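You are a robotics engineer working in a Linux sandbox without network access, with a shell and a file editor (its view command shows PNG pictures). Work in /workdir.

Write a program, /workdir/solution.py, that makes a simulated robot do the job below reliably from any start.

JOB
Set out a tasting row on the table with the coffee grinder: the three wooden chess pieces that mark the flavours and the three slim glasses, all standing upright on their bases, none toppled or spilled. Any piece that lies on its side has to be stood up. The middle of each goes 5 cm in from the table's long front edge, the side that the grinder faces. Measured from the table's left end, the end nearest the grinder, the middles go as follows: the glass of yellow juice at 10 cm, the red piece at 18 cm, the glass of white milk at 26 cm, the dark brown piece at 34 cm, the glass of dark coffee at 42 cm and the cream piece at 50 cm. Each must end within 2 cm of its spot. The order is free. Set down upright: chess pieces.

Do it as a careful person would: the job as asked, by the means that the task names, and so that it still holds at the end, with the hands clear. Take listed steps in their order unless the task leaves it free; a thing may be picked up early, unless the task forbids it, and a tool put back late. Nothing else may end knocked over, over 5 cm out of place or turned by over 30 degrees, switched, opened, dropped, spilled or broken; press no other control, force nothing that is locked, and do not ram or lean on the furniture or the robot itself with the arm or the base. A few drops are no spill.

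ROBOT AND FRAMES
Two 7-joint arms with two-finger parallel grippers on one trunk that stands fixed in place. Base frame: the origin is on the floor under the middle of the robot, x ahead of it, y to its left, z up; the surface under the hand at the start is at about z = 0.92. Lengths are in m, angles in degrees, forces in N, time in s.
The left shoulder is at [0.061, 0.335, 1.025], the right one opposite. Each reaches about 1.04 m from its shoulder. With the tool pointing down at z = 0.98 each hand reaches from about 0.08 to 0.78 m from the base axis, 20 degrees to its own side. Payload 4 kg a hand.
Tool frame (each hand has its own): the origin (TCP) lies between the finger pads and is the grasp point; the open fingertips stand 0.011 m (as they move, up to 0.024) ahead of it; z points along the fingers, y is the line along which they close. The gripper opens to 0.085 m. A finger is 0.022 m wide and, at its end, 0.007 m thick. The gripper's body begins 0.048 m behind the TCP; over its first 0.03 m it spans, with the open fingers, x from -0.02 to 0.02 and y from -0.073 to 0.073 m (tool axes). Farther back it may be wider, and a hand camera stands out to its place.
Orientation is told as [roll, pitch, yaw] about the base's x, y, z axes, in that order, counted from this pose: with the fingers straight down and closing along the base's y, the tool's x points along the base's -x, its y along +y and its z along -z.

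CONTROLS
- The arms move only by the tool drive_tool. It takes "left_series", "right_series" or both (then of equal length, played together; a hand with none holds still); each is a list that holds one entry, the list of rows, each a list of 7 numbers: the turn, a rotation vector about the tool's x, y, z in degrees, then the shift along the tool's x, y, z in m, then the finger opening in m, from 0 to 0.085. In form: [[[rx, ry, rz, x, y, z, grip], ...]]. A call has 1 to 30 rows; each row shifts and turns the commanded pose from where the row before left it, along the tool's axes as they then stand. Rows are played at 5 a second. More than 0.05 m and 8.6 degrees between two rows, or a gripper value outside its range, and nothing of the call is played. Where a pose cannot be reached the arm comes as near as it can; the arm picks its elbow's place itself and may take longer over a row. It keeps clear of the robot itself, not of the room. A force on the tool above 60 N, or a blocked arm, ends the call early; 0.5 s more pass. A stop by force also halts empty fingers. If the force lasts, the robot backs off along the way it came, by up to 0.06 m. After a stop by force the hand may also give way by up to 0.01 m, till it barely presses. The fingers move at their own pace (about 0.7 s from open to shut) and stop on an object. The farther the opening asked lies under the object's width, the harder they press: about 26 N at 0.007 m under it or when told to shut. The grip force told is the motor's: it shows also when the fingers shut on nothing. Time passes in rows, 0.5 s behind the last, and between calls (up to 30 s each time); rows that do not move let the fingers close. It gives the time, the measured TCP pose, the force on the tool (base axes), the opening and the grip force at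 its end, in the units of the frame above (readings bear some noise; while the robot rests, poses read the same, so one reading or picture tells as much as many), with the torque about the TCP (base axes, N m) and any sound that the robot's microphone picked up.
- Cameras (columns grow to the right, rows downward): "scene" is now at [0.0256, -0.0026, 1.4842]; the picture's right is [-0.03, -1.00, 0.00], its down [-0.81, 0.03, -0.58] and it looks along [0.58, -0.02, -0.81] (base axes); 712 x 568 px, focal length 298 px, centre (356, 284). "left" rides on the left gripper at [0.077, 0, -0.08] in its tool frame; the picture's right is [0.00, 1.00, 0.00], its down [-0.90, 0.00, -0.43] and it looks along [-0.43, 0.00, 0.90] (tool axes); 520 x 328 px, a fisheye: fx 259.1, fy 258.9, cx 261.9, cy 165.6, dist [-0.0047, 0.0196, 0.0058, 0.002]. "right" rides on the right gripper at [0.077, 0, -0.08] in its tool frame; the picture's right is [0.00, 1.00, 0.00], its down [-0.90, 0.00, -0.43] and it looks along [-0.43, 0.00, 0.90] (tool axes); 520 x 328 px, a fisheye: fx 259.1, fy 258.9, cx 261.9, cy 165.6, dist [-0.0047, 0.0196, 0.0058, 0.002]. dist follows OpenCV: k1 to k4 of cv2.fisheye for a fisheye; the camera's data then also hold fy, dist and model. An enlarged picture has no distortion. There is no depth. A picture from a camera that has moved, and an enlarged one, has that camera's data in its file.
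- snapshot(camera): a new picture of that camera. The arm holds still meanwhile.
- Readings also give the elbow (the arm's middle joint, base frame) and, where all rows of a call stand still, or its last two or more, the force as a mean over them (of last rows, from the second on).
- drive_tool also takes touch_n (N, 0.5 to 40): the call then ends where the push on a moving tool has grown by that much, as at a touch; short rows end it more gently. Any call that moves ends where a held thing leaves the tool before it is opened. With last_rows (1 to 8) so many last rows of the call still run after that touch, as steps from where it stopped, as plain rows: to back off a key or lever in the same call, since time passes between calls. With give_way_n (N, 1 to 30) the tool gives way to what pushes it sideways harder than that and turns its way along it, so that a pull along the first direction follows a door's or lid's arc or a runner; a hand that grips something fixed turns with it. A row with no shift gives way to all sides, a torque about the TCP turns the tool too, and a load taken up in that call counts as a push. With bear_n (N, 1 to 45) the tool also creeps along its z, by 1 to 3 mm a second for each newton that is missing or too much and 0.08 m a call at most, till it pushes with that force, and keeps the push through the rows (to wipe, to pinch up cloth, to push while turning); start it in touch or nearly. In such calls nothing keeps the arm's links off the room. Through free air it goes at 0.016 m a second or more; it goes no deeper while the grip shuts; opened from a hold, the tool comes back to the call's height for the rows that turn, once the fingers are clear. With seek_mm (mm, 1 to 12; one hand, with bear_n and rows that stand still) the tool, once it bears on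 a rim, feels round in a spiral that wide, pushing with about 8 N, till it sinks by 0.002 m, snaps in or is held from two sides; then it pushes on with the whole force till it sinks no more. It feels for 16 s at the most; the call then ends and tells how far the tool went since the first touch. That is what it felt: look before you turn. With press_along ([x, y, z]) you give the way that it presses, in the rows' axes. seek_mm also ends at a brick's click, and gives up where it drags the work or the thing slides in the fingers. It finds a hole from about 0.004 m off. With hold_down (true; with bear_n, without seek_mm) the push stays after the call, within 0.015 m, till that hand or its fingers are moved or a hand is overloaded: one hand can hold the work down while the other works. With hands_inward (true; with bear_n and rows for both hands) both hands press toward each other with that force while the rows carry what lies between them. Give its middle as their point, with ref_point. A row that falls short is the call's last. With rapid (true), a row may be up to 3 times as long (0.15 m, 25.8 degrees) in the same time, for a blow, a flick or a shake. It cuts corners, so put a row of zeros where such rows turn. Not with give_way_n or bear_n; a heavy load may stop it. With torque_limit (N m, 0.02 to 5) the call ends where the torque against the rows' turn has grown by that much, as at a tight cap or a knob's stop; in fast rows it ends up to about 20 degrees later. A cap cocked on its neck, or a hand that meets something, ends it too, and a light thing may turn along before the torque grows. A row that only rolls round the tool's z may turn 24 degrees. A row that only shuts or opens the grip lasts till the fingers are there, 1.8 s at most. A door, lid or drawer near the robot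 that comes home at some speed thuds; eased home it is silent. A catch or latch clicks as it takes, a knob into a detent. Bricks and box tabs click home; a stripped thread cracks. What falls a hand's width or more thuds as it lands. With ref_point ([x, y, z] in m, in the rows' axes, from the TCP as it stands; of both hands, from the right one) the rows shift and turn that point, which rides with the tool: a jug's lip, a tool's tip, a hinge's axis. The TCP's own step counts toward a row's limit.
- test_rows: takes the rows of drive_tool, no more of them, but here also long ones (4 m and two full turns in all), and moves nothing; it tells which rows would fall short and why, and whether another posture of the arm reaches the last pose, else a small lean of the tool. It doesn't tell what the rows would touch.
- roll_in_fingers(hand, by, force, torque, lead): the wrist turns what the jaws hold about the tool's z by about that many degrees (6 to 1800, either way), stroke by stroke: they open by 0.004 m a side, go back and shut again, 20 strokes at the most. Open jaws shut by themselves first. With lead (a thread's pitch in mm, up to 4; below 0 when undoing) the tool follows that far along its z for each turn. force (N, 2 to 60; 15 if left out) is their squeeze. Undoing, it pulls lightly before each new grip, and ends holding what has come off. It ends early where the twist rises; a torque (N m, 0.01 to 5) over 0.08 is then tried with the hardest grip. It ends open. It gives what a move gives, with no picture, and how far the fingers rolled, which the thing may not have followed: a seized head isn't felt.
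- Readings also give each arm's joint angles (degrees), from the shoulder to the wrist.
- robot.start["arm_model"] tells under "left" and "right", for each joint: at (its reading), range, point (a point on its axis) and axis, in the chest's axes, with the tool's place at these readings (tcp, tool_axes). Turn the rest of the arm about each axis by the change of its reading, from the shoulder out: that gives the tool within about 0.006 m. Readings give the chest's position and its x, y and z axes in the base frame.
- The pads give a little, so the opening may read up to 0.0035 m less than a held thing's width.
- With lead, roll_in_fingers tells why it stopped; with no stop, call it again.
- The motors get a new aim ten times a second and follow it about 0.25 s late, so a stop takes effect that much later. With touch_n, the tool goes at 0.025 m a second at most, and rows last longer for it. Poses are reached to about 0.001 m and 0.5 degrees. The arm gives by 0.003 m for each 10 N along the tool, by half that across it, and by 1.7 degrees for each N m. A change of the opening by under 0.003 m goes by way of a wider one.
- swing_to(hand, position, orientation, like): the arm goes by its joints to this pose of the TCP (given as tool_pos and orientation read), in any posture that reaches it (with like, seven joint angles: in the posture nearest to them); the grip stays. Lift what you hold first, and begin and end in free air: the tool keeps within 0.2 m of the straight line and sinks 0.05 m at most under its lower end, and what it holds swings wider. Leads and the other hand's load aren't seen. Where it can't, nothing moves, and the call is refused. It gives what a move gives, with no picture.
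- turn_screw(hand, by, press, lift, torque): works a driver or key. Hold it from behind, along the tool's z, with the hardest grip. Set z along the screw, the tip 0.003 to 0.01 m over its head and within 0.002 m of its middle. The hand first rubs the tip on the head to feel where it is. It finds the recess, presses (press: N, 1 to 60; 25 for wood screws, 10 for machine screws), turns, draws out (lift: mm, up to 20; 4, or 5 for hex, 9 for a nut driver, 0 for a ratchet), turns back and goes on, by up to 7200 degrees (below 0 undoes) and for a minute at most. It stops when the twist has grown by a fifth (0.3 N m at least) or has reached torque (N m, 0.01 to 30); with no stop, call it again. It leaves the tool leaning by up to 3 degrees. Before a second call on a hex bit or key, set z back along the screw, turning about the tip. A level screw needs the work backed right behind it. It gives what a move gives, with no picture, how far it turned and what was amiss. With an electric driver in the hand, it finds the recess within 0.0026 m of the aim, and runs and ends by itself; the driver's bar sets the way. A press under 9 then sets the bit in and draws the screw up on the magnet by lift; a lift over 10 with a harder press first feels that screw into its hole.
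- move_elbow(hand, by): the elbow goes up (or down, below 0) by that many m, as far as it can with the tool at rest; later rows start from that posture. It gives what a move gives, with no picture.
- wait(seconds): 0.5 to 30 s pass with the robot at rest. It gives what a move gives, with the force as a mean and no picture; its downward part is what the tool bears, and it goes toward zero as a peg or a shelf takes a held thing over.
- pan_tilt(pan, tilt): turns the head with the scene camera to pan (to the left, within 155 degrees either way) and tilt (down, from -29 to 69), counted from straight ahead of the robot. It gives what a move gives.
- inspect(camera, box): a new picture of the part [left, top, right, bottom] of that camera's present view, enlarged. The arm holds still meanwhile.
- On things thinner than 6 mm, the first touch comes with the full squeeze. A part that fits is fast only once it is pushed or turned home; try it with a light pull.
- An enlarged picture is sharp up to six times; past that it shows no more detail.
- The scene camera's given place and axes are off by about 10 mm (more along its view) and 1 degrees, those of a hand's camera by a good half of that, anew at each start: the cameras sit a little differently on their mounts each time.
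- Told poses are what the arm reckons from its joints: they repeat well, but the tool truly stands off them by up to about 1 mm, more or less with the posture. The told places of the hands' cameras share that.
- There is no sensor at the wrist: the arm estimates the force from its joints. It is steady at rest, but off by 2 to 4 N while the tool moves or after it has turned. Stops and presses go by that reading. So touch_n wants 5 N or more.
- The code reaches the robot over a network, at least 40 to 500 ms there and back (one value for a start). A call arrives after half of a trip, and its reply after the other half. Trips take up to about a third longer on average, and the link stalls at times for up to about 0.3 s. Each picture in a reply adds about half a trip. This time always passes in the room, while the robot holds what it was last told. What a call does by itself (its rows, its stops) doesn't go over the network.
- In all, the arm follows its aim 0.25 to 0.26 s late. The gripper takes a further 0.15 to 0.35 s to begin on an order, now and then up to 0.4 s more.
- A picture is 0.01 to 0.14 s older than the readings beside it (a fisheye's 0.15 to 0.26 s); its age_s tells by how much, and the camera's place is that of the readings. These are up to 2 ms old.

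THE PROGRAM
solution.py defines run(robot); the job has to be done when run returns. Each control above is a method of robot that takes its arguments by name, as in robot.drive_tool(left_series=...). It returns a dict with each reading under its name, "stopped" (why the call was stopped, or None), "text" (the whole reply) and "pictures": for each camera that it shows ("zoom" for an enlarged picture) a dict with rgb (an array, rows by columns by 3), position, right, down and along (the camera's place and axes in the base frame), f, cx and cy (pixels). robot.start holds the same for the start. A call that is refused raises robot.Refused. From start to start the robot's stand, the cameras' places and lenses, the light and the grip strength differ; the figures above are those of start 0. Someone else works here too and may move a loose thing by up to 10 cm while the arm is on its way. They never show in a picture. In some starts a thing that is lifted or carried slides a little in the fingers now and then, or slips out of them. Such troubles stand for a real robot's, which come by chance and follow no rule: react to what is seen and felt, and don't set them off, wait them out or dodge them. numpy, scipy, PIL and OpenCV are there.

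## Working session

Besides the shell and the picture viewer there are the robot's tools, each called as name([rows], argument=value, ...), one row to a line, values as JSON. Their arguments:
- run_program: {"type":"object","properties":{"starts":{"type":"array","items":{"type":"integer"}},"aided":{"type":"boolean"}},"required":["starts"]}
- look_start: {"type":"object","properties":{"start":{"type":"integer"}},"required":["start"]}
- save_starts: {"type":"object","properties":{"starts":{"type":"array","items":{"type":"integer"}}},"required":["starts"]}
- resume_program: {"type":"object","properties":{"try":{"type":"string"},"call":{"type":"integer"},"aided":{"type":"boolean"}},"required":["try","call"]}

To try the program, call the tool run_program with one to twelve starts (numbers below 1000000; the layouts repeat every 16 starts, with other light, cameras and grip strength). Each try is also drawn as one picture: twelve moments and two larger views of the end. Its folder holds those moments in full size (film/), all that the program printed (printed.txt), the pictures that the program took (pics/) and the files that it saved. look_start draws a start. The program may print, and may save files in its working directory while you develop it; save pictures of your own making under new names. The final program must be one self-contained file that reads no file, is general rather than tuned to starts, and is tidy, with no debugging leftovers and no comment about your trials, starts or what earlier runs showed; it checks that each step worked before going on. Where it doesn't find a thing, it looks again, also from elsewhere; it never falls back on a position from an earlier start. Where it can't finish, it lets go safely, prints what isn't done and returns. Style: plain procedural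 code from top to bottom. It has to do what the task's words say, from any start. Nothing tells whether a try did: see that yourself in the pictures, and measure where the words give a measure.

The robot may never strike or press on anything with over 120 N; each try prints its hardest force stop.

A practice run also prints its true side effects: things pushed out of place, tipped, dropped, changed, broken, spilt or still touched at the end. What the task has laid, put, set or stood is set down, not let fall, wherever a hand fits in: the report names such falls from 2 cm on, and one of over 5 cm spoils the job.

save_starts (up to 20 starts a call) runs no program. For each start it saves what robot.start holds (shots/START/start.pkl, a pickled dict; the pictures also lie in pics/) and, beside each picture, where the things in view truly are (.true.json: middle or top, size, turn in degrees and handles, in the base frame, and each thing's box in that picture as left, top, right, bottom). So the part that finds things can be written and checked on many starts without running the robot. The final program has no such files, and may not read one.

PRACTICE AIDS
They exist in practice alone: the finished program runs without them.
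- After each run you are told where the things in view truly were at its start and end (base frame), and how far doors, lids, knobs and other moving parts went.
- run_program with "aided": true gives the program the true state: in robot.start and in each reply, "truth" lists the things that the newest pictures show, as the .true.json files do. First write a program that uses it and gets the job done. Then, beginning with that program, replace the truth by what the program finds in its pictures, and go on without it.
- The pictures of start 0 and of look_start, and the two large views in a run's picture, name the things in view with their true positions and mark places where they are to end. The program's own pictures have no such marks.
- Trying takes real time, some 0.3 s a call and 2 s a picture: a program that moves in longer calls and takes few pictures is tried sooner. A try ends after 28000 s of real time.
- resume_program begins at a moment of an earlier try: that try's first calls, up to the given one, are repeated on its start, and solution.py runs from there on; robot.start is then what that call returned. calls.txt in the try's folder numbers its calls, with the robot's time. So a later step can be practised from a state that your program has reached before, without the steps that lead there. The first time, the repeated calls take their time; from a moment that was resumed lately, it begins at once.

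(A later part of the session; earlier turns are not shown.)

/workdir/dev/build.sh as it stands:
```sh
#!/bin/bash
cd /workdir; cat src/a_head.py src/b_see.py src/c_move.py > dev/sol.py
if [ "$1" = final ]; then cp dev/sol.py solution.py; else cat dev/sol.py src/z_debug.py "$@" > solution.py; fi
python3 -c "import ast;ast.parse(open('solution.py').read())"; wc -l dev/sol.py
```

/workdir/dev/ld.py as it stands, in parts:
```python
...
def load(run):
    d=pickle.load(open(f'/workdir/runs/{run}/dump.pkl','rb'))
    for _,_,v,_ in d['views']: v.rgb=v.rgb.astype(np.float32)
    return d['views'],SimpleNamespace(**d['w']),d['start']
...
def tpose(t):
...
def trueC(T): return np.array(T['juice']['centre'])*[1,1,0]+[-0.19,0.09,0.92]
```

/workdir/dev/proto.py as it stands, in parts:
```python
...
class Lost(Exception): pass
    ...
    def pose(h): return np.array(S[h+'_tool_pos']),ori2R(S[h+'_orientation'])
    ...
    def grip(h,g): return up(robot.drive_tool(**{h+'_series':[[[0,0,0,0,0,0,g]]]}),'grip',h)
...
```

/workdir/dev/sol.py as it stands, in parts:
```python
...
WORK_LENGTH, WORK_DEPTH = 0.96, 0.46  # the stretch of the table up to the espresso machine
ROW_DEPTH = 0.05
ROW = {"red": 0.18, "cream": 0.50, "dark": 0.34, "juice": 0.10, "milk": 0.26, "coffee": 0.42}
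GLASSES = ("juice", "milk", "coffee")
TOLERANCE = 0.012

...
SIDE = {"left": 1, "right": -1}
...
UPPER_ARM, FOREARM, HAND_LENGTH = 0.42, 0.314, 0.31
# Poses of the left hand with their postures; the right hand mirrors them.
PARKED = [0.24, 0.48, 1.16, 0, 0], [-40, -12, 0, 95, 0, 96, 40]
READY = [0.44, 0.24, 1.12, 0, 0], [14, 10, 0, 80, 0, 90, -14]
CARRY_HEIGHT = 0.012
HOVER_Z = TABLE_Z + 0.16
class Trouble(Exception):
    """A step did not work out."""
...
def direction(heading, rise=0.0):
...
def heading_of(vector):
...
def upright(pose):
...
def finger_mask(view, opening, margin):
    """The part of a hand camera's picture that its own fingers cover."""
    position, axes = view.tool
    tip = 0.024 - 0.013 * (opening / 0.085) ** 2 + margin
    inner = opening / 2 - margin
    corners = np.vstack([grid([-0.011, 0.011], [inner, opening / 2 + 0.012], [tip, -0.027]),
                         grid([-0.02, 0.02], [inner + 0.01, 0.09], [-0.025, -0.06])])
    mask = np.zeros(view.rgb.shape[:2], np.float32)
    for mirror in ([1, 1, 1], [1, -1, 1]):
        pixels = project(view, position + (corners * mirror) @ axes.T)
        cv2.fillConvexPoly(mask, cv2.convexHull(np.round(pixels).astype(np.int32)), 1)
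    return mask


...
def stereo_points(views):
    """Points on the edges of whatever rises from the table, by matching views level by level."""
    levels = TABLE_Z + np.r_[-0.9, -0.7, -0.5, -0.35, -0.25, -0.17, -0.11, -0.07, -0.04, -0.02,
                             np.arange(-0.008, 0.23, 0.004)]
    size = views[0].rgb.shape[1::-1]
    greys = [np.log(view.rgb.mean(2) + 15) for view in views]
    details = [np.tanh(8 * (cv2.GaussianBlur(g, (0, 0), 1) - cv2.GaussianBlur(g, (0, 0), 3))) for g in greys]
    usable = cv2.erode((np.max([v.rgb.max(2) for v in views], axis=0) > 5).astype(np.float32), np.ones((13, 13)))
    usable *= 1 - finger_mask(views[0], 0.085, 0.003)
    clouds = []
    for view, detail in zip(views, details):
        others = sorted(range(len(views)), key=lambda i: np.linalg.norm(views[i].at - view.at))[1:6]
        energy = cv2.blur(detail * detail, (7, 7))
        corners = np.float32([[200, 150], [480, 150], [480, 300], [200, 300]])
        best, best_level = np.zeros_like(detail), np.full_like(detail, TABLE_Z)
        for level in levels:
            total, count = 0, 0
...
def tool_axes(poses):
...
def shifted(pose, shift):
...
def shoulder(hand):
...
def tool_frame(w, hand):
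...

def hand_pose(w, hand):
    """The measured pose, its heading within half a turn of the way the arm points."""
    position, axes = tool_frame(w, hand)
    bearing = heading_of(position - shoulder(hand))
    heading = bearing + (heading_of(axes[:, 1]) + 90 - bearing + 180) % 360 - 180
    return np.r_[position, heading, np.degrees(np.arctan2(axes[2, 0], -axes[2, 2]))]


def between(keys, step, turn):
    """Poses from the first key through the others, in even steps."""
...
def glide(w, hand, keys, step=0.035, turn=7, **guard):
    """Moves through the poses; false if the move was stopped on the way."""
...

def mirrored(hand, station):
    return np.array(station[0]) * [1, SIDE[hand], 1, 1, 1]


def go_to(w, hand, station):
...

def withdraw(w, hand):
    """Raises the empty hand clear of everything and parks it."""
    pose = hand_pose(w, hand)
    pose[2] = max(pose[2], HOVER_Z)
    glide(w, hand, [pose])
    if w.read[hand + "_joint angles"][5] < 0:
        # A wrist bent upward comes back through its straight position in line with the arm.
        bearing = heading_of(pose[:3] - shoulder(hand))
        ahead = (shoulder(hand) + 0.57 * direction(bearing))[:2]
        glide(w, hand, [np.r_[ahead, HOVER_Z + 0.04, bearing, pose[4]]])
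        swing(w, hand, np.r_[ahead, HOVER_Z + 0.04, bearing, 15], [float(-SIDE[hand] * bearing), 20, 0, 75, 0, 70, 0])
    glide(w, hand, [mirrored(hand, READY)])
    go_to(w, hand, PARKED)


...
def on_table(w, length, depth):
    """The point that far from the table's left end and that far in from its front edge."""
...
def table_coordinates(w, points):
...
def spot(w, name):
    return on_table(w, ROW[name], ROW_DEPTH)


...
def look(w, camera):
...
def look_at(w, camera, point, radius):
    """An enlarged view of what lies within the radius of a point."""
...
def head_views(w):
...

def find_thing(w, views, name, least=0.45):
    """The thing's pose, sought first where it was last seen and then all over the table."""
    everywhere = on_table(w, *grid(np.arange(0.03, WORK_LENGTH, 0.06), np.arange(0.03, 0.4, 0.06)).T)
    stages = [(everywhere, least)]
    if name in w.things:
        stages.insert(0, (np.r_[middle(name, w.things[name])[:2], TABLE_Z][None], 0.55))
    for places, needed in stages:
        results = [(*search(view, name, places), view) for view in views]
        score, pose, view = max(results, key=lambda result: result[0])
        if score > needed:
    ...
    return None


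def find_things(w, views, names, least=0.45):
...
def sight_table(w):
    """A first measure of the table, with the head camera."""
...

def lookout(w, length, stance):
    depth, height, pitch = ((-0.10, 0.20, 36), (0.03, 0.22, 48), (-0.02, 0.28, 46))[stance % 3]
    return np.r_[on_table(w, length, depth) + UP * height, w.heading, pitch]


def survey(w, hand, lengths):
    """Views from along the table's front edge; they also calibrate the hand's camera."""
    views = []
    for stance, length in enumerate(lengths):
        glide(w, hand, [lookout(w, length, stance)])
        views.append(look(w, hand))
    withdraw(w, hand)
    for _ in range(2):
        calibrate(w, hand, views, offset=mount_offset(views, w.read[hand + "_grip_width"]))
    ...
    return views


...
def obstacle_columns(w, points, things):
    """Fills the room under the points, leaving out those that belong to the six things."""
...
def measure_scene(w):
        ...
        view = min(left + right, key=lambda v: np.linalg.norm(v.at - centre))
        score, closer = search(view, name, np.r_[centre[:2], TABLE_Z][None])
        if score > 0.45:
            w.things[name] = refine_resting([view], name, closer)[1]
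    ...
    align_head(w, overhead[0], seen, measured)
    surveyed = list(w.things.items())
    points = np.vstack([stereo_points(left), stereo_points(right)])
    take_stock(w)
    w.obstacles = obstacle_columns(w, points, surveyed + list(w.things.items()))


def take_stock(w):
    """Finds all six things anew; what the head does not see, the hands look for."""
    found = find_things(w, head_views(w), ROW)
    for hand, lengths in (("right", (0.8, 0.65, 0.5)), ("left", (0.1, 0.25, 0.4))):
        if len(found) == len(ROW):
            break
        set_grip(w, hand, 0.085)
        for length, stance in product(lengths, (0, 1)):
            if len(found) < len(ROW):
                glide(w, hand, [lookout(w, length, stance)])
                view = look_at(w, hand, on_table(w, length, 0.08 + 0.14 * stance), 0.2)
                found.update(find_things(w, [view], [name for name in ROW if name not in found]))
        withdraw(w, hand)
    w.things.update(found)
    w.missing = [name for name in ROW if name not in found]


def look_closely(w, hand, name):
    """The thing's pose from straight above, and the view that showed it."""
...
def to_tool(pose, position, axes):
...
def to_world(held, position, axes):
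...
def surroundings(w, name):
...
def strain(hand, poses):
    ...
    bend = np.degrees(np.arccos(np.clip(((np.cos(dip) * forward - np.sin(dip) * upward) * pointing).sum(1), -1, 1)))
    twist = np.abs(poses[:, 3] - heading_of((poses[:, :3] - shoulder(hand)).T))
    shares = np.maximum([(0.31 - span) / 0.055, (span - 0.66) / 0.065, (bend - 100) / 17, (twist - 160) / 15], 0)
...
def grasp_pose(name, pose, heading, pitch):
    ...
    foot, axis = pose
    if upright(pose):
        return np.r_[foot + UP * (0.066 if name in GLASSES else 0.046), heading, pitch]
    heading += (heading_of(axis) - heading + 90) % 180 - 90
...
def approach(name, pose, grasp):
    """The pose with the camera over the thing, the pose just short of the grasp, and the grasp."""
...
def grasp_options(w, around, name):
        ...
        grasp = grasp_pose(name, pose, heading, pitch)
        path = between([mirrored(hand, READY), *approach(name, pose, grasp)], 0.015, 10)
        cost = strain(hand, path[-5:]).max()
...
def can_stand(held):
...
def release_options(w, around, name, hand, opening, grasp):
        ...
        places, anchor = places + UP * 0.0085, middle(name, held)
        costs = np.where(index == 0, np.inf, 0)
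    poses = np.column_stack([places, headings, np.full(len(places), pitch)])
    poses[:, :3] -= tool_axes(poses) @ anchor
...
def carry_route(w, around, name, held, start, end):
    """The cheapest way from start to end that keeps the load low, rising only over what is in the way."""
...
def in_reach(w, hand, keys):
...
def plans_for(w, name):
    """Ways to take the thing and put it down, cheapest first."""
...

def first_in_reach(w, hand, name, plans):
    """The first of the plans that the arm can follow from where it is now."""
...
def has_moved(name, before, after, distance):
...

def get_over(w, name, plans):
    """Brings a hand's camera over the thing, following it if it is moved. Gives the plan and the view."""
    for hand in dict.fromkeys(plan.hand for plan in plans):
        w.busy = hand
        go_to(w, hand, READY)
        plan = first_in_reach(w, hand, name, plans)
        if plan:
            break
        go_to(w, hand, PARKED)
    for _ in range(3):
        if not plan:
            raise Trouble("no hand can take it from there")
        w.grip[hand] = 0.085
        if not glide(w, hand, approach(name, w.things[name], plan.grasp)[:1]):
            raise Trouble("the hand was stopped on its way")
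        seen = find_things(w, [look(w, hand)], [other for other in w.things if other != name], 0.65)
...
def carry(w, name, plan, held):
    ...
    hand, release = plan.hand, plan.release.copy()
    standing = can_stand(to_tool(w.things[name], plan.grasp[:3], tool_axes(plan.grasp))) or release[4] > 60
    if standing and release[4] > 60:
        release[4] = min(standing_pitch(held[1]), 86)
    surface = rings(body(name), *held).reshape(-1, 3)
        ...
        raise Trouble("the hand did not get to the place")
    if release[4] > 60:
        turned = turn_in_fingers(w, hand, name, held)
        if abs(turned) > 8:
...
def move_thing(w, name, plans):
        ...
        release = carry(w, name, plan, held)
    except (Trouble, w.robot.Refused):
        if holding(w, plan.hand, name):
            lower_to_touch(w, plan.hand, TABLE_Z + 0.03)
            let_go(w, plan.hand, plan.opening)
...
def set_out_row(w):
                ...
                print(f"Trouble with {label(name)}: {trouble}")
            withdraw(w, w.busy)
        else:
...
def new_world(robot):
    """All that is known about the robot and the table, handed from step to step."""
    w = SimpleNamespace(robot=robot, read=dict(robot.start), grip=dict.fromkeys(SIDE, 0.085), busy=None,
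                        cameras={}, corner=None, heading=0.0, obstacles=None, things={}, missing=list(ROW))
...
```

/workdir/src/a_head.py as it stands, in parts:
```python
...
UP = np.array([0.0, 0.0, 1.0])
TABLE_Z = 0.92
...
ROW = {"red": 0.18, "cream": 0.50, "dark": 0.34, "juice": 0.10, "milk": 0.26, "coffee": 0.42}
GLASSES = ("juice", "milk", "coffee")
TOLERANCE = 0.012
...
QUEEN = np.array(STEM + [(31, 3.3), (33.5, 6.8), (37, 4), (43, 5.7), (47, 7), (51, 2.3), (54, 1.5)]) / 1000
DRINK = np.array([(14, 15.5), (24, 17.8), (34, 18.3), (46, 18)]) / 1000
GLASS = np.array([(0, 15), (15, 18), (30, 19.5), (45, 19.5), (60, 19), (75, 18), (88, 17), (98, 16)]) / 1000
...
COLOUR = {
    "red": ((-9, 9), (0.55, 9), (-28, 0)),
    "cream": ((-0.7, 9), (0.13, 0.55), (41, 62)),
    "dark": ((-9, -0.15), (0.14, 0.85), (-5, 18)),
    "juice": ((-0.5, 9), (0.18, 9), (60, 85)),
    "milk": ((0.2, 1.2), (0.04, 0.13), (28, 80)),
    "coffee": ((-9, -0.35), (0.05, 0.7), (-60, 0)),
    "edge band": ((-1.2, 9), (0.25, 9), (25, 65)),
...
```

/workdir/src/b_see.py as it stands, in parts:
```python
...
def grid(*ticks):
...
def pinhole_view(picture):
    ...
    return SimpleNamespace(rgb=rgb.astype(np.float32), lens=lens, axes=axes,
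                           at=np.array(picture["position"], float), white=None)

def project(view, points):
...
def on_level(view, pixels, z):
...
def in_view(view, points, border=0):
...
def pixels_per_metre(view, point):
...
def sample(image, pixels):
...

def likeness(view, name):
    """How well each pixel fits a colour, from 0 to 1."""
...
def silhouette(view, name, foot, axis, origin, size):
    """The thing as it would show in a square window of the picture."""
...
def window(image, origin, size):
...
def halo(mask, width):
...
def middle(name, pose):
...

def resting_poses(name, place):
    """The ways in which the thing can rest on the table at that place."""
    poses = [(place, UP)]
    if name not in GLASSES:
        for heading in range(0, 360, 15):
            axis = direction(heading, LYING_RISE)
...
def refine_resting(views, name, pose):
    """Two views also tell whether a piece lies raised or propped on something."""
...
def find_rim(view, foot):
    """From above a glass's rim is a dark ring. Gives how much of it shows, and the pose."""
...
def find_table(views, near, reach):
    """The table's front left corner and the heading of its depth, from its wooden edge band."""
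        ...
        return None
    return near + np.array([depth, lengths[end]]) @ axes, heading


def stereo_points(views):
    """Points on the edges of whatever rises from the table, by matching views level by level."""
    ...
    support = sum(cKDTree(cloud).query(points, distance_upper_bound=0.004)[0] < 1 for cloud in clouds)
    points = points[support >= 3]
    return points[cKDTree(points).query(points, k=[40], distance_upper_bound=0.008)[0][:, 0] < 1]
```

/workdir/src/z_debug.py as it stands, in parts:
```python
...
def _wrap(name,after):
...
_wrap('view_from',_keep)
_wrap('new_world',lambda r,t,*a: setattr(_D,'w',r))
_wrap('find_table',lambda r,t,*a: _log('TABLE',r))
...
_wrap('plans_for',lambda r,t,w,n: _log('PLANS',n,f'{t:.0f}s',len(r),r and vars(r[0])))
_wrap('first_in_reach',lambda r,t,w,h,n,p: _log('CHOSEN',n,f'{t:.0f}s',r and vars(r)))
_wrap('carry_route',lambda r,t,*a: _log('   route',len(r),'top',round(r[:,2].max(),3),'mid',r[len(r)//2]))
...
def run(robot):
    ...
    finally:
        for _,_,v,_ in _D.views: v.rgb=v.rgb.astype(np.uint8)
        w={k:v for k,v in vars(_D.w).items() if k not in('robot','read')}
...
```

View /workdir/dev/o.png

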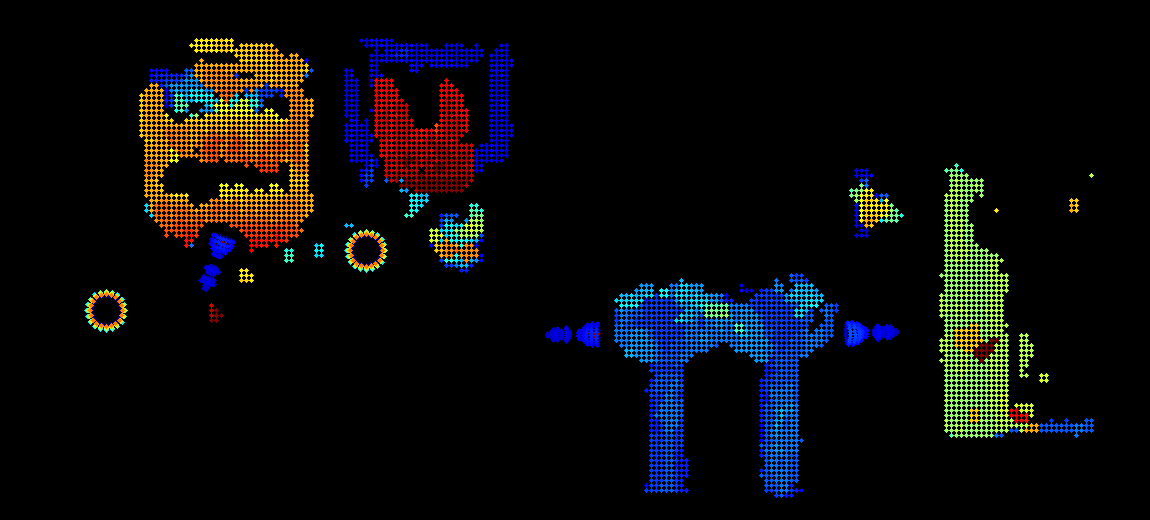

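```bash
cd /workdir && cp -r src dev/src_v1 && cat > dev/ed.py <<'E'
import re
def rep(path,old,new):
    s=open(path).read(); assert s.count(old)==1,(s.count(old),old); open(path,'w').write(s.replace(old,new))
def fn(path,name,new):
    s=open(path).read(); m=re.search(r'^def '+name+r'\(.*?(?=^\n\n(?:def |# ---)|\Z)',s,re.S|re.M); assert m,name
    if new is None: open(path,'w').write(s[:m.start()]+s[m.end()+2:])
    else: open(path,'w').write(s[:m.start()]+new.strip('\n')+'\n'+s[m.end():])
A,B,C='/workdir/src/a_head.py','/workdir/src/b_see.py','/workdir/src/c_move.py'
E
cat > dev/e1.py <<'E'
from ed import *
rep(A,'DRINK = np.array([(14, 15.5), (24, 17.8), (34, 18.3), (46, 18)]) / 1000','DRINK = np.array([(11, 15), (20, 17.5), (30, 18.3), (41, 18)]) / 1000')
rep(A,'"dark": ((-9, -0.15), (0.14, 0.85), (-5, 18))','"dark": ((-9, -0.1), (0.13, 0.85), (-6, 20))')
rep(A,'"coffee": ((-9, -0.35), (0.05, 0.7), (-60, 0))','"coffee": ((-9, -0.2), (0.04, 0.7), (-70, 8))')
rep(B,'at=np.array(picture["position"], float), white=None)','at=np.array(picture["position"], float), white=None, masks={})')
fn(B,'likeness','''
def tones(view, blur):
    """Log brightness, saturation and hue of each pixel, relative to the table top's colour."""
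    logs = np.log(cv2.GaussianBlur(view.rgb, (0, 0), blur) / view.white + 0.04)
    reddish, yellowish = logs[..., 0] - logs[..., 1], logs[..., 1] - logs[..., 2]
    return logs.mean(2), np.hypot(reddish, yellowish), np.degrees(np.arctan2(yellowish, reddish))


def likeness(view, name):
    """How well each pixel fits a colour, from 0 to 1."""
    if name not in view.masks:
        per_mm = view.lens[0, 0] * abs(view.axes[2, 2]) / (view.at[2] - TABLE_Z) / 1000
        blur = max(0.8, (1.8 if name in GLASSES else 1.0) * min(per_mm, 1.5))
        features = tones(view, blur)
        fit = 1.0
        for value, (low, high), soft in zip(features, COLOUR[name], (0.2, 0.4 * COLOUR[name][1][0], 6)):
            fit = fit * np.clip(np.minimum(value - low, high - value) / soft + 0.5, 0, 1)
        fit = ndimage.grey_closing(fit, 2 * int(blur) + 3)
        if name in PIECES:  # their mirror images in brushed steel have no crisp edges
            steps = ndimage.maximum_filter(ndimage.morphological_gradient(features[0], 3), int(20 * per_mm) + 1)
            fit *= np.clip(steps / 0.12 - 1, 0, 1)
        view.masks[name] = fit.astype(np.float32)
    return view.masks[name]
''')
rep(A,'GLASSES = ("juice", "milk", "coffee")','PIECES = ("red", "cream", "dark")\nGLASSES = ("juice", "milk", "coffee")')
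fn(B,'search','''
def search(view, name, place):
    """The best overlap of colour and outline within 4 cm of a place on the table, and its pose."""
    best = 0.0, (place, UP)
    if not in_view(view, place, -30):
        return best
    poses = resting_poses(name, place)
    centre = middle(name, poses[-1])
    scale = pixels_per_metre(view, centre)
    size, reach = int(0.11 * scale), int(0.04 * scale)
    origin = np.round(project(view, centre)) - size // 2
    patch = window(likeness(view, name), origin - reach, size + 2 * reach)
    if patch.sum() < (0.011 * scale) ** 2:
        return best
    for foot, axis in poses:
        mask = silhouette(view, name, foot, axis, origin, size)
        inside = cv2.matchTemplate(patch, mask, cv2.TM_CCORR)
        around = cv2.matchTemplate(patch, halo(mask, 0.008 * scale), cv2.TM_CCORR)
        _, score, _, peak = cv2.minMaxLoc(inside / (mask.sum() + around + 1))
        if score > best[0]:
            moved = on_level(view, project(view, centre) + peak - reach, centre[2])
            best = score, (foot + moved - centre, axis)
    return best
''')
rep(B,'''def resting_poses(name, place):''','''def under(name, pose):
    return np.r_[middle(name, pose)[:2], TABLE_Z]


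def resting_poses(name, place):''')
rep(B,'''    if name not in GLASSES:
        for heading in range(0, 360, 15):''','''    if name in PIECES:
        for heading in range(0, 360, 15):''')
rep(B,'''    return near + np.array([depth, lengths[end]]) @ axes, heading
''','''    across_end = lengths[end] + np.arange(-0.015, 0.025, 0.0005)
    points = near + grid(depth + np.linspace(0.01, 0.1, 30), across_end) @ axes
    profile = np.median(sample(views[0].rgb.mean(2), project(views[0], points)).reshape(30, -1), axis=0)
    step = np.argmax(np.abs(ndimage.gaussian_filter1d(profile, 3, order=1)))
    return near + np.array([depth, across_end[step]]) @ axes, heading
''')
rep(B,'''    points = points[support >= 3]
    return points''','''    points = points[(support >= 3) & (sum(shows_bare_table(view, points) for view in views) < 2)]
    return points''')
rep(B,'''def stereo_points(views):''','''def shows_bare_table(view, points):
    """For each point, whether the view looks through it onto the plain table top."""
    brightness, saturation, _ = tones(view, 1.2)
    bare = (np.abs(brightness) < 0.35) & (saturation < 0.06) & (ndimage.morphological_gradient(brightness, 5) < 0.12)
    return sample(bare.astype(np.float32), project(view, points)) > 0.5


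def stereo_points(views):''')
E
cd dev && python3 e1.py && cd .. && dev/build.sh && sed -i 's/v.rgb=v.rgb.astype(np.float32)$/v.rgb=v.rgb.astype(np.float32); v.masks={}/' dev/ld.py && sed -i 's/v.rgb=v.rgb.astype(np.uint8)$/v.rgb=v.rgb.astype(np.uint8); v.masks={}/' src/z_debug.py && cat >> dev/ld.py <<'E'
def hm(P,C):
    im=np.zeros((520,1150,3),np.uint8); P=P[np.argsort(P[:,2])]
    cs=cv2.applyColorMap(np.uint8(np.clip((P[:,2:]-0.92)/0.13,0,1)*255),cv2.COLORMAP_JET)[:,0,::-1]
    for p,c in zip(P,cs): cv2.circle(im,(int((C[1]-p[1])*1000+30),int(500-(p[0]-C[0])*1000)),2,c.tolist(),-1)
    return im
E
cat > dev/a8.py <<'E'
from ld import *
np.set_printoptions(precision=2)
R={}
for s in range(20,32):
    V,w,st=load(f'009_start{s}')
    T=V[0][3]; C=trueC(T)
    t=find_table([V[i][2] for i in(3,6,9)],C+[0.01,-0.02,0],0.06); t0=find_table([V[0][2]],np.array([.42,.45,.92]),0.2)
    print(s,(t[0]-C)*1000,t[1],(t0[0]-C)*1000)
    for k,n in enumerate(['juice','red','milk','coffee','cream','dark']):
        v=V[-11+2*k][2]; p=tpose(T[n]); c=under(n,p)
        sc,po=search(v,n,c+[0.004,0.003,0]); s2,po=refine_resting([v],n,po)
        r=[sc,s2,*(under(n,po)-c)[:2]*1000]
        if n in GLASSES:
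            a,b=find_rim(v,c+[0.004,0.003,0]); r+=[a,*(b[0]-c)[:2]*1000,max(find_rim(v,c+d)[0] for d in([0.031,0,0],[0,0.031,0]))]
        for i in(21,22):
            vv=V[i][2]
            if in_view(vv,c,30):
                sc,po=search(vv,n,c); s2,po=refine_resting([vv],n,po); r+=[sc,*(under(n,po)-c)[:2]*1000]; break
        R.setdefault(n,[]).append(r)
for n,r in R.items(): print(n); print(np.percentile(r,[0,50,100],axis=0))
E
time python3 dev/a8.py
```

```text
1157 dev/sol.py
20 [ 1. -9.  0.] 0.0 [ -0.66 -16.4    0.  ]
21 [  2.04 -10.47   0.  ] -0.25 [ -0.37 -18.76   0.  ]
22 [ 1. -9.  0.] 0.0 [  3.56 -23.69   0.  ]
23 [ 2.06 -6.97  0.  ] -0.25 [-0.03  2.63  0.  ]
24 [  0.  -10.5   0. ] 0.0 [  2.81 -34.1    0.  ]
25 [  0.  -10.5   0. ] 0.0 [ -3.47 -14.74   0.  ]
26 [ 1.  -4.5  0. ] 0.0 [-10.78  -6.38   0.  ]
27 [ -1. -10.   0.] 0.0 [18.94 -3.95  0.  ]
28 [  0. -10.   0.] 0.0 [ -3. -13.   0.]
29 [0. 1. 0.] 0.0 [ 9.24 20.86  0.  ]
30 [ 1. -9.  0.] 0.0 [28.73 -5.85  0.  ]
31 [ 1.  -6.5  0. ] 0.0 [-10.86  -0.88   0.  ]
juice
[[ 0.86  0.85 -1.14 -1.82  0.84 -0.5  -1.7   0.15  0.86 -2.91  0.41]
 [ 0.93  0.92  0.1  -0.49  0.96  0.   -0.6   0.17  0.89  1.5   2.43]
 [ 0.95  0.95  0.9   0.57  1.    0.5   0.2   0.24  0.91  3.07  5.17]]
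red
[[ 0.8   0.91 -0.68 -1.76  0.82 -1.26  1.7 ]
 [ 0.81  0.91  0.08 -0.22  0.84  2.78  3.3 ]
 [ 0.81  0.91  0.53  0.44  0.85  5.59  5.51]]
milk
[[ 0.93  0.92 -1.06 -1.87  0.74 -0.7  -1.7   0.15  0.81 -0.4   0.17]
 [ 0.96  0.96 -0.49 -0.82  0.98  0.   -0.4   0.16  0.84  1.63  1.68]
 [ 0.97  0.97  0.55 -0.01  1.    0.7   0.2   0.24  0.85  4.94  3.37]]
coffee
[[ 0.58  0.58 -0.61 -1.92  0.6  -0.9  -1.    0.22  0.78 -6.94  0.39]
 [ 0.63  0.64  0.34 -0.85  0.69 -0.5  -0.3   0.23  0.82 -1.85  2.11]
 [ 0.7   0.7   1.11  0.75  0.77  0.4   1.5   0.27  0.85  1.86  3.6 ]]
cream
[[ 0.87  0.88 -0.48 -1.06  0.78 -2.38 -1.1 ]
 [ 0.88  0.89  0.11 -0.41  0.8  -0.55  1.47]
 [ 0.89  0.9   0.7   0.92  0.81  0.06  3.65]]
dark
[[ 0.85  0.85 -1.21 -0.35  0.7  -3.31 -1.05]
 [ 0.86  0.86 -0.43  0.45  0.82  0.98  0.43]
 [ 0.87  0.87  0.17  1.3   0.85  2.31  2.66]]
real	0m58.954s
user	0m57.901s
sys	0m0.999s
```

```bash
cd /workdir && cat > dev/e2.py <<'E'
from ed import *
rep(B,'''    profile = np.median(sample(views[0].rgb.mean(2), project(views[0], points)).reshape(30, -1), axis=0)''',
'''    view = views[len(views) // 2]
    profile = np.median(sample(view.rgb.mean(2), project(view, points)).reshape(30, -1), axis=0)''')
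rep(A,'''TOLERANCE = 0.012''','''ROW_SHIFT = -0.005  # the row is aimed a little toward the left end, well within its 2 cm
TOLERANCE = 0.011''')
rep(A,'''# Poses of the left hand with their postures; the right hand mirrors them.
PARKED = [0.24, 0.48, 1.16, 0, 0], [-40, -12, 0, 95, 0, 96, 40]
READY = [0.44, 0.24, 1.12, 0, 0], [14, 10, 0, 80, 0, 90, -14]
''','')
rep(C,'on_table(w, ROW[name], ROW_DEPTH)','on_table(w, ROW[name] + ROW_SHIFT, ROW_DEPTH)')
E
grep -E 'swing' runs/008_start7/log.txt | head -12 | cut -c1-170; grep -E 'swing r' runs/008_start7/log.txt | cut -c1-170
```

```text
  # 1 9s swing l [0.2399, 0.4799, 1.1604] [0.0, 0.2, -179.8] g 0.0851 q [-40 -11   0  95   0  96  40] 
  # 2 15s swing r [0.2395, -0.4799, 1.1601] [0.2, -0.1, 179.8] g 0.0851 q [-40 -11   0  95   0  96  40] 
  # 37 69s swing l [0.24, 0.4799, 1.1597] [-0.2, 0.1, -180.0] g 0.0851 q [-42 -11  -2  95   0  96  41] 
  # 67 108s swing r [0.2401, -0.4799, 1.1598] [0.1, 0.1, 179.9] g 0.0851 q [-42 -11  -1  95   0  96  40] 
  # 70 147s swing l [0.4402, 0.2396, 1.1201] [-0.1, 0.2, 180.0] g 0.0851 q [ 12  10  -1  81   0  88 -14] 
  # 110 186s swing l [0.2398, 0.4799, 1.1598] [-0.3, 0.0, -179.9] g 0.0419 q [-40 -11   0  95   0  96  40] 
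  # 113 194s swing l [0.4398, 0.2394, 1.1203] [0.2, 0.0, -179.9] g 0.0419 q [ 12  10  -1  81   0  88 -13] 
  # 153 230s swing l [0.2401, 0.4805, 1.16] [0.1, 0.0, -179.9] g 0.0416 q [-41 -11   0  95   0  96  40] 
  # 156 238s swing l [0.4399, 0.2398, 1.1195] [0.1, 0.0, -179.9] g 0.0416 q [ 12  10  -1  81   0  88 -13] 
  # 196 273s swing l [0.2403, 0.4795, 1.16] [0.1, 0.1, -179.9] g 0.0416 q [-41 -11  -1  95   0  96  40] 
  # 199 281s swing l [0.4405, 0.2399, 1.1202] [0.1, 0.1, -179.9] g 0.0416 q [ 12  10  -1  81   0  88 -13] 
  # 239 316s swing l [0.2398, 0.4801, 1.1595] [0.1, 0.0, 179.9] g 0.0416 q [-39 -11   1  95   0  96  40] 
  # 2 15s swing r [0.2395, -0.4799, 1.1601] [0.2, -0.1, 179.8] g 0.0851 q [-40 -11   0  95   0  96  40] 
  # 67 108s swing r [0.2401, -0.4799, 1.1598] [0.1, 0.1, 179.9] g 0.0851 q [-42 -11  -1  95   0  96  40] 
  # 285 370s swing r [0.4402, -0.2398, 1.1195] [0.2, 0.1, 179.9] g 0.0851 q [ 14  10   0  81   0  88 -13] 
  # 301 400s swing r [0.2398, -0.4797, 1.1603] [-0.2, -0.1, 180.0] g 0.0 q [-40 -11   0  95   0  96  40] 
  # 304 408s swing r [0.4402, -0.24, 1.1201] [-0.1, -0.2, -180.0] g 0.0 q [ 10  11  -4  81   1  89 -14] 
  # 325 452s swing r [0.2403, -0.4804, 1.1595] [0.0, -0.1, 179.9] g 0.0419 q [-41 -11  -1  95   0  96  40] 
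  # 328 461s swing r [0.4402, -0.2396, 1.1192] [0.1, -0.1, 180.0] g 0.0419 q [ 10  11  -4  81   1  88 -14] 
  # 357 511s swing r [0.2402, -0.4798, 1.1597] [0.0, 0.0, -179.8] g 0.0419 q [-40 -11   0  95   0  96  40] 
  # 383 562s swing r [0.4402, -0.2395, 1.1203] [0.1, -0.1, -179.8] g 0.0419 q [ 12  11  -2  81   0  88 -13] 
  # 403 600s swing r [0.2398, -0.4797, 1.1597] [0.0, -0.1, 179.9] g 0.072 q [-41 -11   0  95   0  96  40] 
```

```bash
cd /workdir && cat >> dev/e2.py <<'E'
fn(C,'hand_pose','''
def bearing(hand, points):
    return heading_of((points - shoulder(hand)).T)


def hand_pose(w, hand):
    """The measured pose, its heading within half a turn of the way the arm points."""
    position, axes = tool_frame(w, hand)
    ahead = bearing(hand, position)
    heading = ahead + (heading_of(axes[:, 1]) + 90 - ahead + 180) % 360 - 180
    return np.r_[position, heading, np.degrees(np.arctan2(axes[2, 0], -axes[2, 2]))]
''')
fn(C,'swing','''
def in_line(hand, point, distance=0.38, pitch=0):
    """A pose well above the table, with arm and hand heading for the point."""
    heading = bearing(hand, point)
    return np.r_[(shoulder(hand) + distance * direction(heading))[:2], HOVER_Z + 0.05, heading, pitch]


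def swing(w, hand, pose):
    """Goes through free air to a pose in line with the arm, ending with the elbow straight up."""
    orientation = Rotation.from_matrix(tool_axes(pose) * [-1, 1, -1]).as_euler("xyz", degrees=True)
    posture = [float(-SIDE[hand] * pose[3]), 10, 0, 80, 0, 85, 0]
    try:
        w.read.update(w.robot.swing_to(hand=hand, position=pose[:3].tolist(),
                                       orientation=orientation.tolist(), like=posture))
    except w.robot.Refused:
        glide(w, hand, [pose])
''')
fn(C,'mirrored',None)
fn(C,'go_to','''
def park(w, hand):
    """Puts the hand beside the robot, out of the head camera's view of the table."""
    swing(w, hand, shifted(in_line(hand, shoulder(hand) + direction(40 * SIDE[hand]), 0.23), UP * 0.03))
''')
fn(C,'withdraw','''
def withdraw(w):
    """Raises the hand that is out clear of everything and parks it."""
    hand, w.busy = w.busy, None
    if not hand:
        return
    pose = hand_pose(w, hand)
    pose[2] = max(pose[2], HOVER_Z)
    glide(w, hand, [pose])
    w.grip[hand] = WIDE_OPEN
    if w.read[hand + "_joint angles"][5] < 0:
        # A wrist bent upward comes back through its straight position in line with the arm.
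        glide(w, hand, [in_line(hand, pose[:3], 0.57, pose[4])])
        swing(w, hand, in_line(hand, pose[:3], 0.57, 15))
    glide(w, hand, [in_line(hand, pose[:3])])
    park(w, hand)


def bring_out(w, hand, toward):
    if w.busy != hand:
        withdraw(w)
        w.busy = hand
        swing(w, hand, in_line(hand, toward))
''')
rep(A,'CARRY_HEIGHT = 0.012','WIDE_OPEN = 0.085\nCARRY_HEIGHT = 0.012')
rep(B,'finger_mask(views[0], 0.085, 0.003)','finger_mask(views[0], WIDE_OPEN, 0.003)')
rep(B,'(opening / 0.085)','(opening / WIDE_OPEN)')
fn(C,'find_thing','''
def find_thing(w, views, name, least):
    """The thing's pose, sought first where it was last seen and then farther and farther off."""
    places = on_table(w, *grid(np.arange(0.03, WORK_LENGTH, 0.06), np.arange(0.03, 0.4, 0.06)).T)
    last = under(name, w.things[name]) if name in w.things else places.mean(0)
    doubt = 0.6 if name in w.things else 0
    best = None
    for place in [last, *places[np.argsort(np.linalg.norm(places - last, axis=1))]]:
        for view in views:
            score, pose = search(view, name, place)
            score -= doubt * min(np.linalg.norm(under(name, pose) - last), 0.25)
            if score > least and min(table_coordinates(w, under(name, pose))) > (0.02 if name in GLASSES else 0):
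                least, best = score, ([view], name, pose)
        if least > 0.7:
            break
    return refine_resting(*best)[1] if best else None
''')
fn(C,'lookout','''
def lookout(w, length, stance):
    """Poses that look at the table's edge, across the table, and down on its middle."""
    depth, height, pitch = ((-0.10, 0.20, 36), (0.01, 0.23, 50), (0.14, 0.25, 30))[stance % 3]
    return np.r_[on_table(w, length, depth) + UP * height, w.heading, pitch]
''')
rep(C,'''    views = []
    for stance, length in enumerate(lengths):
        glide(w, hand, [lookout(w, length, stance)])
        views.append(look(w, hand))
    withdraw(w, hand)''','''    views = []
    bring_out(w, hand, on_table(w, lengths[0], 0))
    for stance, length in enumerate(lengths):
        glide(w, hand, [lookout(w, length, stance)])
        views.append(look(w, hand))
    withdraw(w)''')
rep(C,'''        go_to(w, hand, PARKED)
    sight_table(w)''','''        park(w, hand)
    sight_table(w)''')
rep(C,'''        score, closer = search(view, name, np.r_[centre[:2], TABLE_Z][None])
        if score > 0.45:''','''        score, closer = search(view, name, under(name, pose))
        if score > 0.55:''')
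rep(C,'''    surveyed = list(w.things.items())
    points = np.vstack([stereo_points(left), stereo_points(right)])
    take_stock(w)
    w.obstacles = obstacle_columns(w, points, surveyed + list(w.things.items()))''','''    surveyed = list(w.things.items())
    take_stock(w)
    points = np.vstack([stereo_points(left), stereo_points(right)])
    w.obstacles = obstacle_columns(w, points, surveyed + list(w.things.items()))''')
fn(C,'take_stock','''
def take_stock(w):
    """Finds all six things anew; what the head does not see, the hands look for."""
    found = find_things(w, head_views(w), ROW)
    for length, stance in product((0.1, 0.25, 0.4, 0.5, 0.65, 0.8), (0, 2)):
        if len(found) == len(ROW):
            break
        hand, target = "left" if length < 0.45 else "right", on_table(w, length, 0.08 + 0.08 * stance)
        bring_out(w, hand, target)
        glide(w, hand, [lookout(w, length, stance)])
        found.update(find_things(w, [look_at(w, hand, target, 0.2)], [name for name in ROW if name not in found]))
    withdraw(w)
    w.things.update(found)
    w.missing = [name for name in ROW if name not in found]
''')
fn(C,'look_closely','''
def glance_round(w, hand, name):
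    """Notes which of the other things have been moved meanwhile; true if any has."""
    seen = find_things(w, [look(w, hand), *head_views(w)], [other for other in w.things if other != name], 0.6)
    moved = {other: pose for other, pose in seen.items()
             if np.linalg.norm(under(other, pose) - under(other, w.things[other])) > 0.02}
    w.things.update(moved)
    return bool(moved)


def look_closely(w, hand, name):
    """The thing's pose from straight above, and the view that showed it."""
    view = look_at(w, hand, middle(name, w.things[name]), 0.07)
    score, pose = refine_resting([view], name, search(view, name, under(name, w.things[name]))[1])
    if name in GLASSES and score > 0.25:
        score, pose = find_rim(view, pose[0])
    if score < 0.4:
        raise Trouble("it is not where it was last seen")
    return pose, view
''')
rep(C,'twist = np.abs(poses[:, 3] - heading_of((poses[:, :3] - shoulder(hand)).T))','twist = np.abs(poses[:, 3] - bearing(hand, poses[:, :3]))')
rep(C,'path = between([mirrored(hand, READY), *approach','path = between([in_line(hand, pose[0]), *approach')
rep(C,'''        if upright(pose):
            cost += abs(heading - heading_of(grasp[:3] - shoulder(hand))) / 200 + abs(pitch - 20) / 40''','''        cost += (bearing(hand, pose[0]) / 50) ** 2
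        if upright(pose):
            cost += abs(heading - bearing(hand, pose[0])) / 200 + abs(pitch - 20) / 40''')
fn(C,'first_in_reach','''
def choose_plan(w, name, plans):
    """Brings out a hand for the cheapest plan that its arm can follow."""
    around = surroundings(w, name)
    for plan in sorted(plans, key=lambda p: (int(p.cost - plans[0].cost), p.hand != plans[0].hand)):
        bring_out(w, plan.hand, w.things[name][0])
        held = to_tool(w.things[name], plan.grasp[:3], tool_axes(plan.grasp))
        route = carry_route(w, around, name, held, plan.grasp, plan.release)
        if in_reach(w, plan.hand, [*approach(name, w.things[name], plan.grasp), *route[::3], plan.release]):
            return plan
    raise Trouble("no hand can take it from there")
''')
fn(C,'get_over','''
def get_over(w, name, plans):
    """Brings a hand's camera over the thing, following it if it is moved. Gives the plan and the view."""
    for _ in range(4):
        plan = choose_plan(w, name, plans)
        expected = w.things[name]
        if not glide(w, plan.hand, approach(name, expected, plan.grasp)[:1]):
            raise Trouble("the hand was stopped on its way")
        changed = glance_round(w, plan.hand, name)
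        w.things[name], view = look_closely(w, plan.hand, name)
        if not changed and not has_moved(name, expected, w.things[name], 0.015):
            return plan, view
        plans = plans_for(w, name)
    raise Trouble("it does not stay in its place")
''')
rep(C,'''    standing = can_stand(to_tool(w.things[name], plan.grasp[:3], tool_axes(plan.grasp))) or release[4] > 60
    if standing and release[4] > 60:
''','''    raising = release[4] > plan.grasp[4] + 45
    if raising:
''')
rep(C,'''    if release[4] > 60:
        turned''','''    if raising:
        turned''')
rep(C,'''    except (Trouble, w.robot.Refused):
        if holding''','''    except (Trouble, w.robot.Refused):
        w.things[name] = to_world(held, *tool_frame(w, plan.hand))
        if holding''')
rep(C,'withdraw(w, w.busy)','withdraw(w)')
rep(C,'grip=dict.fromkeys(SIDE, 0.085)','grip=dict.fromkeys(SIDE, WIDE_OPEN)')
rep(C,'''        costs = np.where(index == 0, np.inf, 0)
''','''        unchanged = np.hypot(np.linalg.norm(places - grasp[:3], axis=1) / 0.06, (headings - grasp[3]) / 40) < 1
        costs = np.where((index == 0) | unchanged, np.inf, 0)
''')
rep('/workdir/src/z_debug.py',"_wrap('first_in_reach',lambda r,t,w,h,n,p:","_wrap('choose_plan',lambda r,t,w,n,p:")
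rep('/workdir/src/z_debug.py',"_wrap('new_world'","_wrap('obstacle_columns',lambda r,t,w,p,th: setattr(w,'points',p))\n_wrap('new_world'")
E
cd dev && python3 e2.py && cd .. && dev/build.sh && python3 -m pyflakes dev/sol.py 2>&1 | head; grep -n 'READY\|PARKED\|mirrored\|go_to' dev/sol.py
```

```text
1176 dev/sol.py
python3.13: No module named pyflakes
```

run_program(starts=[7,32,34], aided=true)

```text
start 7: the program ran to its end; ended at 622 s after 378 calls; force stops 0; side effects: none; picture: runs/010_start7/film.png
truly, at the start (base frame, m): chess queen middle [0.627, 0.242, 0.928], turned -110.0 degrees; machine table top [0.53, 0.0, 0.92], turned -90.0 degrees; chess bishop middle [0.558, -0.416, 0.931], turned 2.0 degrees; chess bishop middle [0.556, -0.116, 0.928], turned -180.0 degrees; aroma glass middle [0.58, 0.35, 0.969], turned -90.0 degrees; aroma glass middle [0.64, 0.09, 0.969], turned -90.0 degrees; aroma glass middle [0.65, 0.0, 0.969], turned -90.0 degrees; black-handled portafilter middle [0.5, -0.21, 0.941], turned -90.0 degrees; tamping mat middle [0.51, -0.27, 0.923], turned -90.0 degrees; wood-handled portafilter middle [0.5, -0.325, 0.941], turned -90.0 degrees; grinder power switch middle [0.775, 0.03, 1.208], turned to 50.0 degrees (shut 0.0, open 50.0); grind key middle [0.797, 0.03, 1.155], slid to -0.0 (shut 0.0, open 0.002)
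truly, at the end (base frame, m): chess queen middle [0.441, 0.257, 0.947], turned 154.0 degrees; machine table top [0.53, 0.0, 0.92], turned -90.0 degrees; chess bishop middle [0.439, 0.096, 0.945], turned 89.0 degrees; chess bishop middle [0.442, -0.062, 0.945], turned 100.0 degrees; aroma glass middle [0.442, 0.337, 0.969], turned -90.0 degrees; aroma glass middle [0.443, 0.176, 0.969], turned -14.0 degrees; aroma glass middle [0.441, 0.016, 0.969], turned -75.0 degrees; wood-handled portafilter middle [0.5, -0.325, 0.941], turned -90.0 degrees; tamping mat middle [0.51, -0.27, 0.923], turned -90.0 degrees; black-handled portafilter middle [0.5, -0.21, 0.941], turned -90.0 degrees
truly, parts that move: grinder power switch turns from 0 (shut) to 50 (open) degrees: 50 at the start, 50 to 50 on the way, 50 at the end; grind key slides from 0 (shut) to 2 (open) mm: -0 at the start, -0 to -0 on the way, -0 at the end; espresso machine power switch turns from 0 (shut) to 50 (open) degrees: 50 at the start, 50 to 50 on the way, 50 at the end
Trouble with the glass of coffee: it is not where it was last seen
Trouble with the glass of coffee: it is not where it was last seen
Trouble with the glass of coffee: it is not where it was last seen
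Trouble with the glass of coffee: it is not where it was last seen
Trouble with the glass of coffee: it is not where it was last seen
Not done: the glass of coffee

start 32: the program ran to its end; ended at 804 s after 477 calls; force stops 0; side effects: none; picture: runs/010_start32/film.png
truly, at the start (base frame, m): chess queen middle [0.627, 0.292, 0.928], turned -110.0 degrees; machine table top [0.53, 0.05, 0.92], turned -90.0 degrees; chess bishop middle [0.558, -0.366, 0.931], turned 2.0 degrees; chess bishop middle [0.556, -0.066, 0.928], turned -180.0 degrees; aroma glass middle [0.58, 0.4, 0.969], turned -90.0 degrees; aroma glass middle [0.64, 0.14, 0.969], turned -90.0 degrees; aroma glass middle [0.65, 0.05, 0.969], turned -90.0 degrees; black-handled portafilter middle [0.5, -0.16, 0.941], turned -90.0 degrees; tamping mat middle [0.51, -0.22, 0.923], turned -90.0 degrees; wood-handled portafilter middle [0.5, -0.275, 0.941], turned -90.0 degrees; knock box middle [0.75, 0.28, 0.967], turned -90.0 degrees; grind key middle [0.797, 0.08, 1.155], slid to -0.0 (shut 0.0, open 0.002)
truly, at the end (base frame, m): chess queen middle [0.53, 0.34, 0.928], turned 115.0 degrees; machine table top [0.53, 0.05, 0.92], turned -90.0 degrees; chess bishop middle [0.441, 0.145, 0.945], turned 93.0 degrees; chess bishop middle [0.44, -0.015, 0.945], turned 114.0 degrees; aroma glass middle [0.442, 0.385, 0.969], turned -90.0 degrees; aroma glass middle [0.44, 0.224, 0.969], turned -75.0 degrees; aroma glass middle [0.442, 0.065, 0.969], turned -76.0 degrees; espresso machine power switch middle [0.497, -0.51, 1.281], turned to 50.0 degrees (shut 0.0, open 50.0); wood-handled portafilter middle [0.5, -0.275, 0.941], turned -90.0 degrees; tamping mat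 middle [0.51, -0.22, 0.923], turned -90.0 degrees
truly, parts that move: grind key slides from 0 (shut) to 2 (open) mm: -0 at the start, -0 to -0 on the way, -0 at the end; espresso machine power switch turns from 0 (shut) to 50 (open) degrees: 50 at the start, 50 to 50 on the way, 50 at the end; grinder power switch turns from 0 (shut) to 50 (open) degrees: 50 at the start, 50 to 50 on the way, 50 at the end
Trouble with the glass of coffee: it is not where it was last seen
Trouble with the glass of coffee: it is not where it was last seen
Trouble with the glass of coffee: it is not where it was last seen
Trouble with the glass of coffee: it is not where it was last seen
Trouble with the glass of coffee: it is not where it was last seen
Not done: the red piece, the glass of coffee

start 34: the program ran to its end; ended at 558 s after 312 calls; force stops 0; side effects: none; picture: runs/010_start34/film.png
truly, at the start (base frame, m): chess queen middle [0.677, 0.242, 0.928], turned -110.0 degrees; machine table top [0.58, 0.0, 0.92], turned -90.0 degrees; chess bishop middle [0.608, -0.416, 0.931], turned 2.0 degrees; chess bishop middle [0.606, -0.116, 0.928], turned -180.0 degrees; aroma glass middle [0.63, 0.35, 0.969], turned -90.0 degrees; aroma glass middle [0.69, 0.09, 0.969], turned -90.0 degrees; aroma glass middle [0.7, 0.0, 0.969], turned -90.0 degrees; black-handled portafilter middle [0.55, -0.21, 0.941], turned -90.0 degrees; tamping mat middle [0.56, -0.27, 0.923], turned -90.0 degrees; wood-handled portafilter middle [0.55, -0.325, 0.941], turned -90.0 degrees
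truly, at the end (base frame, m): chess queen middle [0.491, 0.254, 0.947], turned 158.0 degrees; machine table top [0.58, 0.0, 0.92], turned -90.0 degrees; chess bishop middle [0.49, 0.096, 0.945], turned 56.0 degrees; chess bishop middle [0.49, -0.065, 0.945], turned 101.0 degrees; aroma glass middle [0.49, 0.335, 0.969], turned -90.0 degrees; aroma glass middle [0.491, 0.175, 0.969], turned -90.0 degrees; aroma glass middle [0.492, 0.015, 0.969], turned -60.0 degrees; espresso machine power switch middle [0.547, -0.56, 1.281], turned to 50.0 degrees (shut 0.0, open 50.0); wood-handled portafilter middle [0.55, -0.325, 0.941], turned -90.0 degrees
truly, parts that move: espresso machine power switch turns from 0 (shut) to 50 (open) degrees: 50 at the start, 50 to 50 on the way, 50 at the end; grinder power switch turns from 0 (shut) to 50 (open) degrees: 50 at the start, 50 to 50 on the way, 50 at the end; grind key slides from 0 (shut) to 2 (open) mm: -0 at the start, -0 to -0 on the way, -0 at the end
The tasting row is set out.
```

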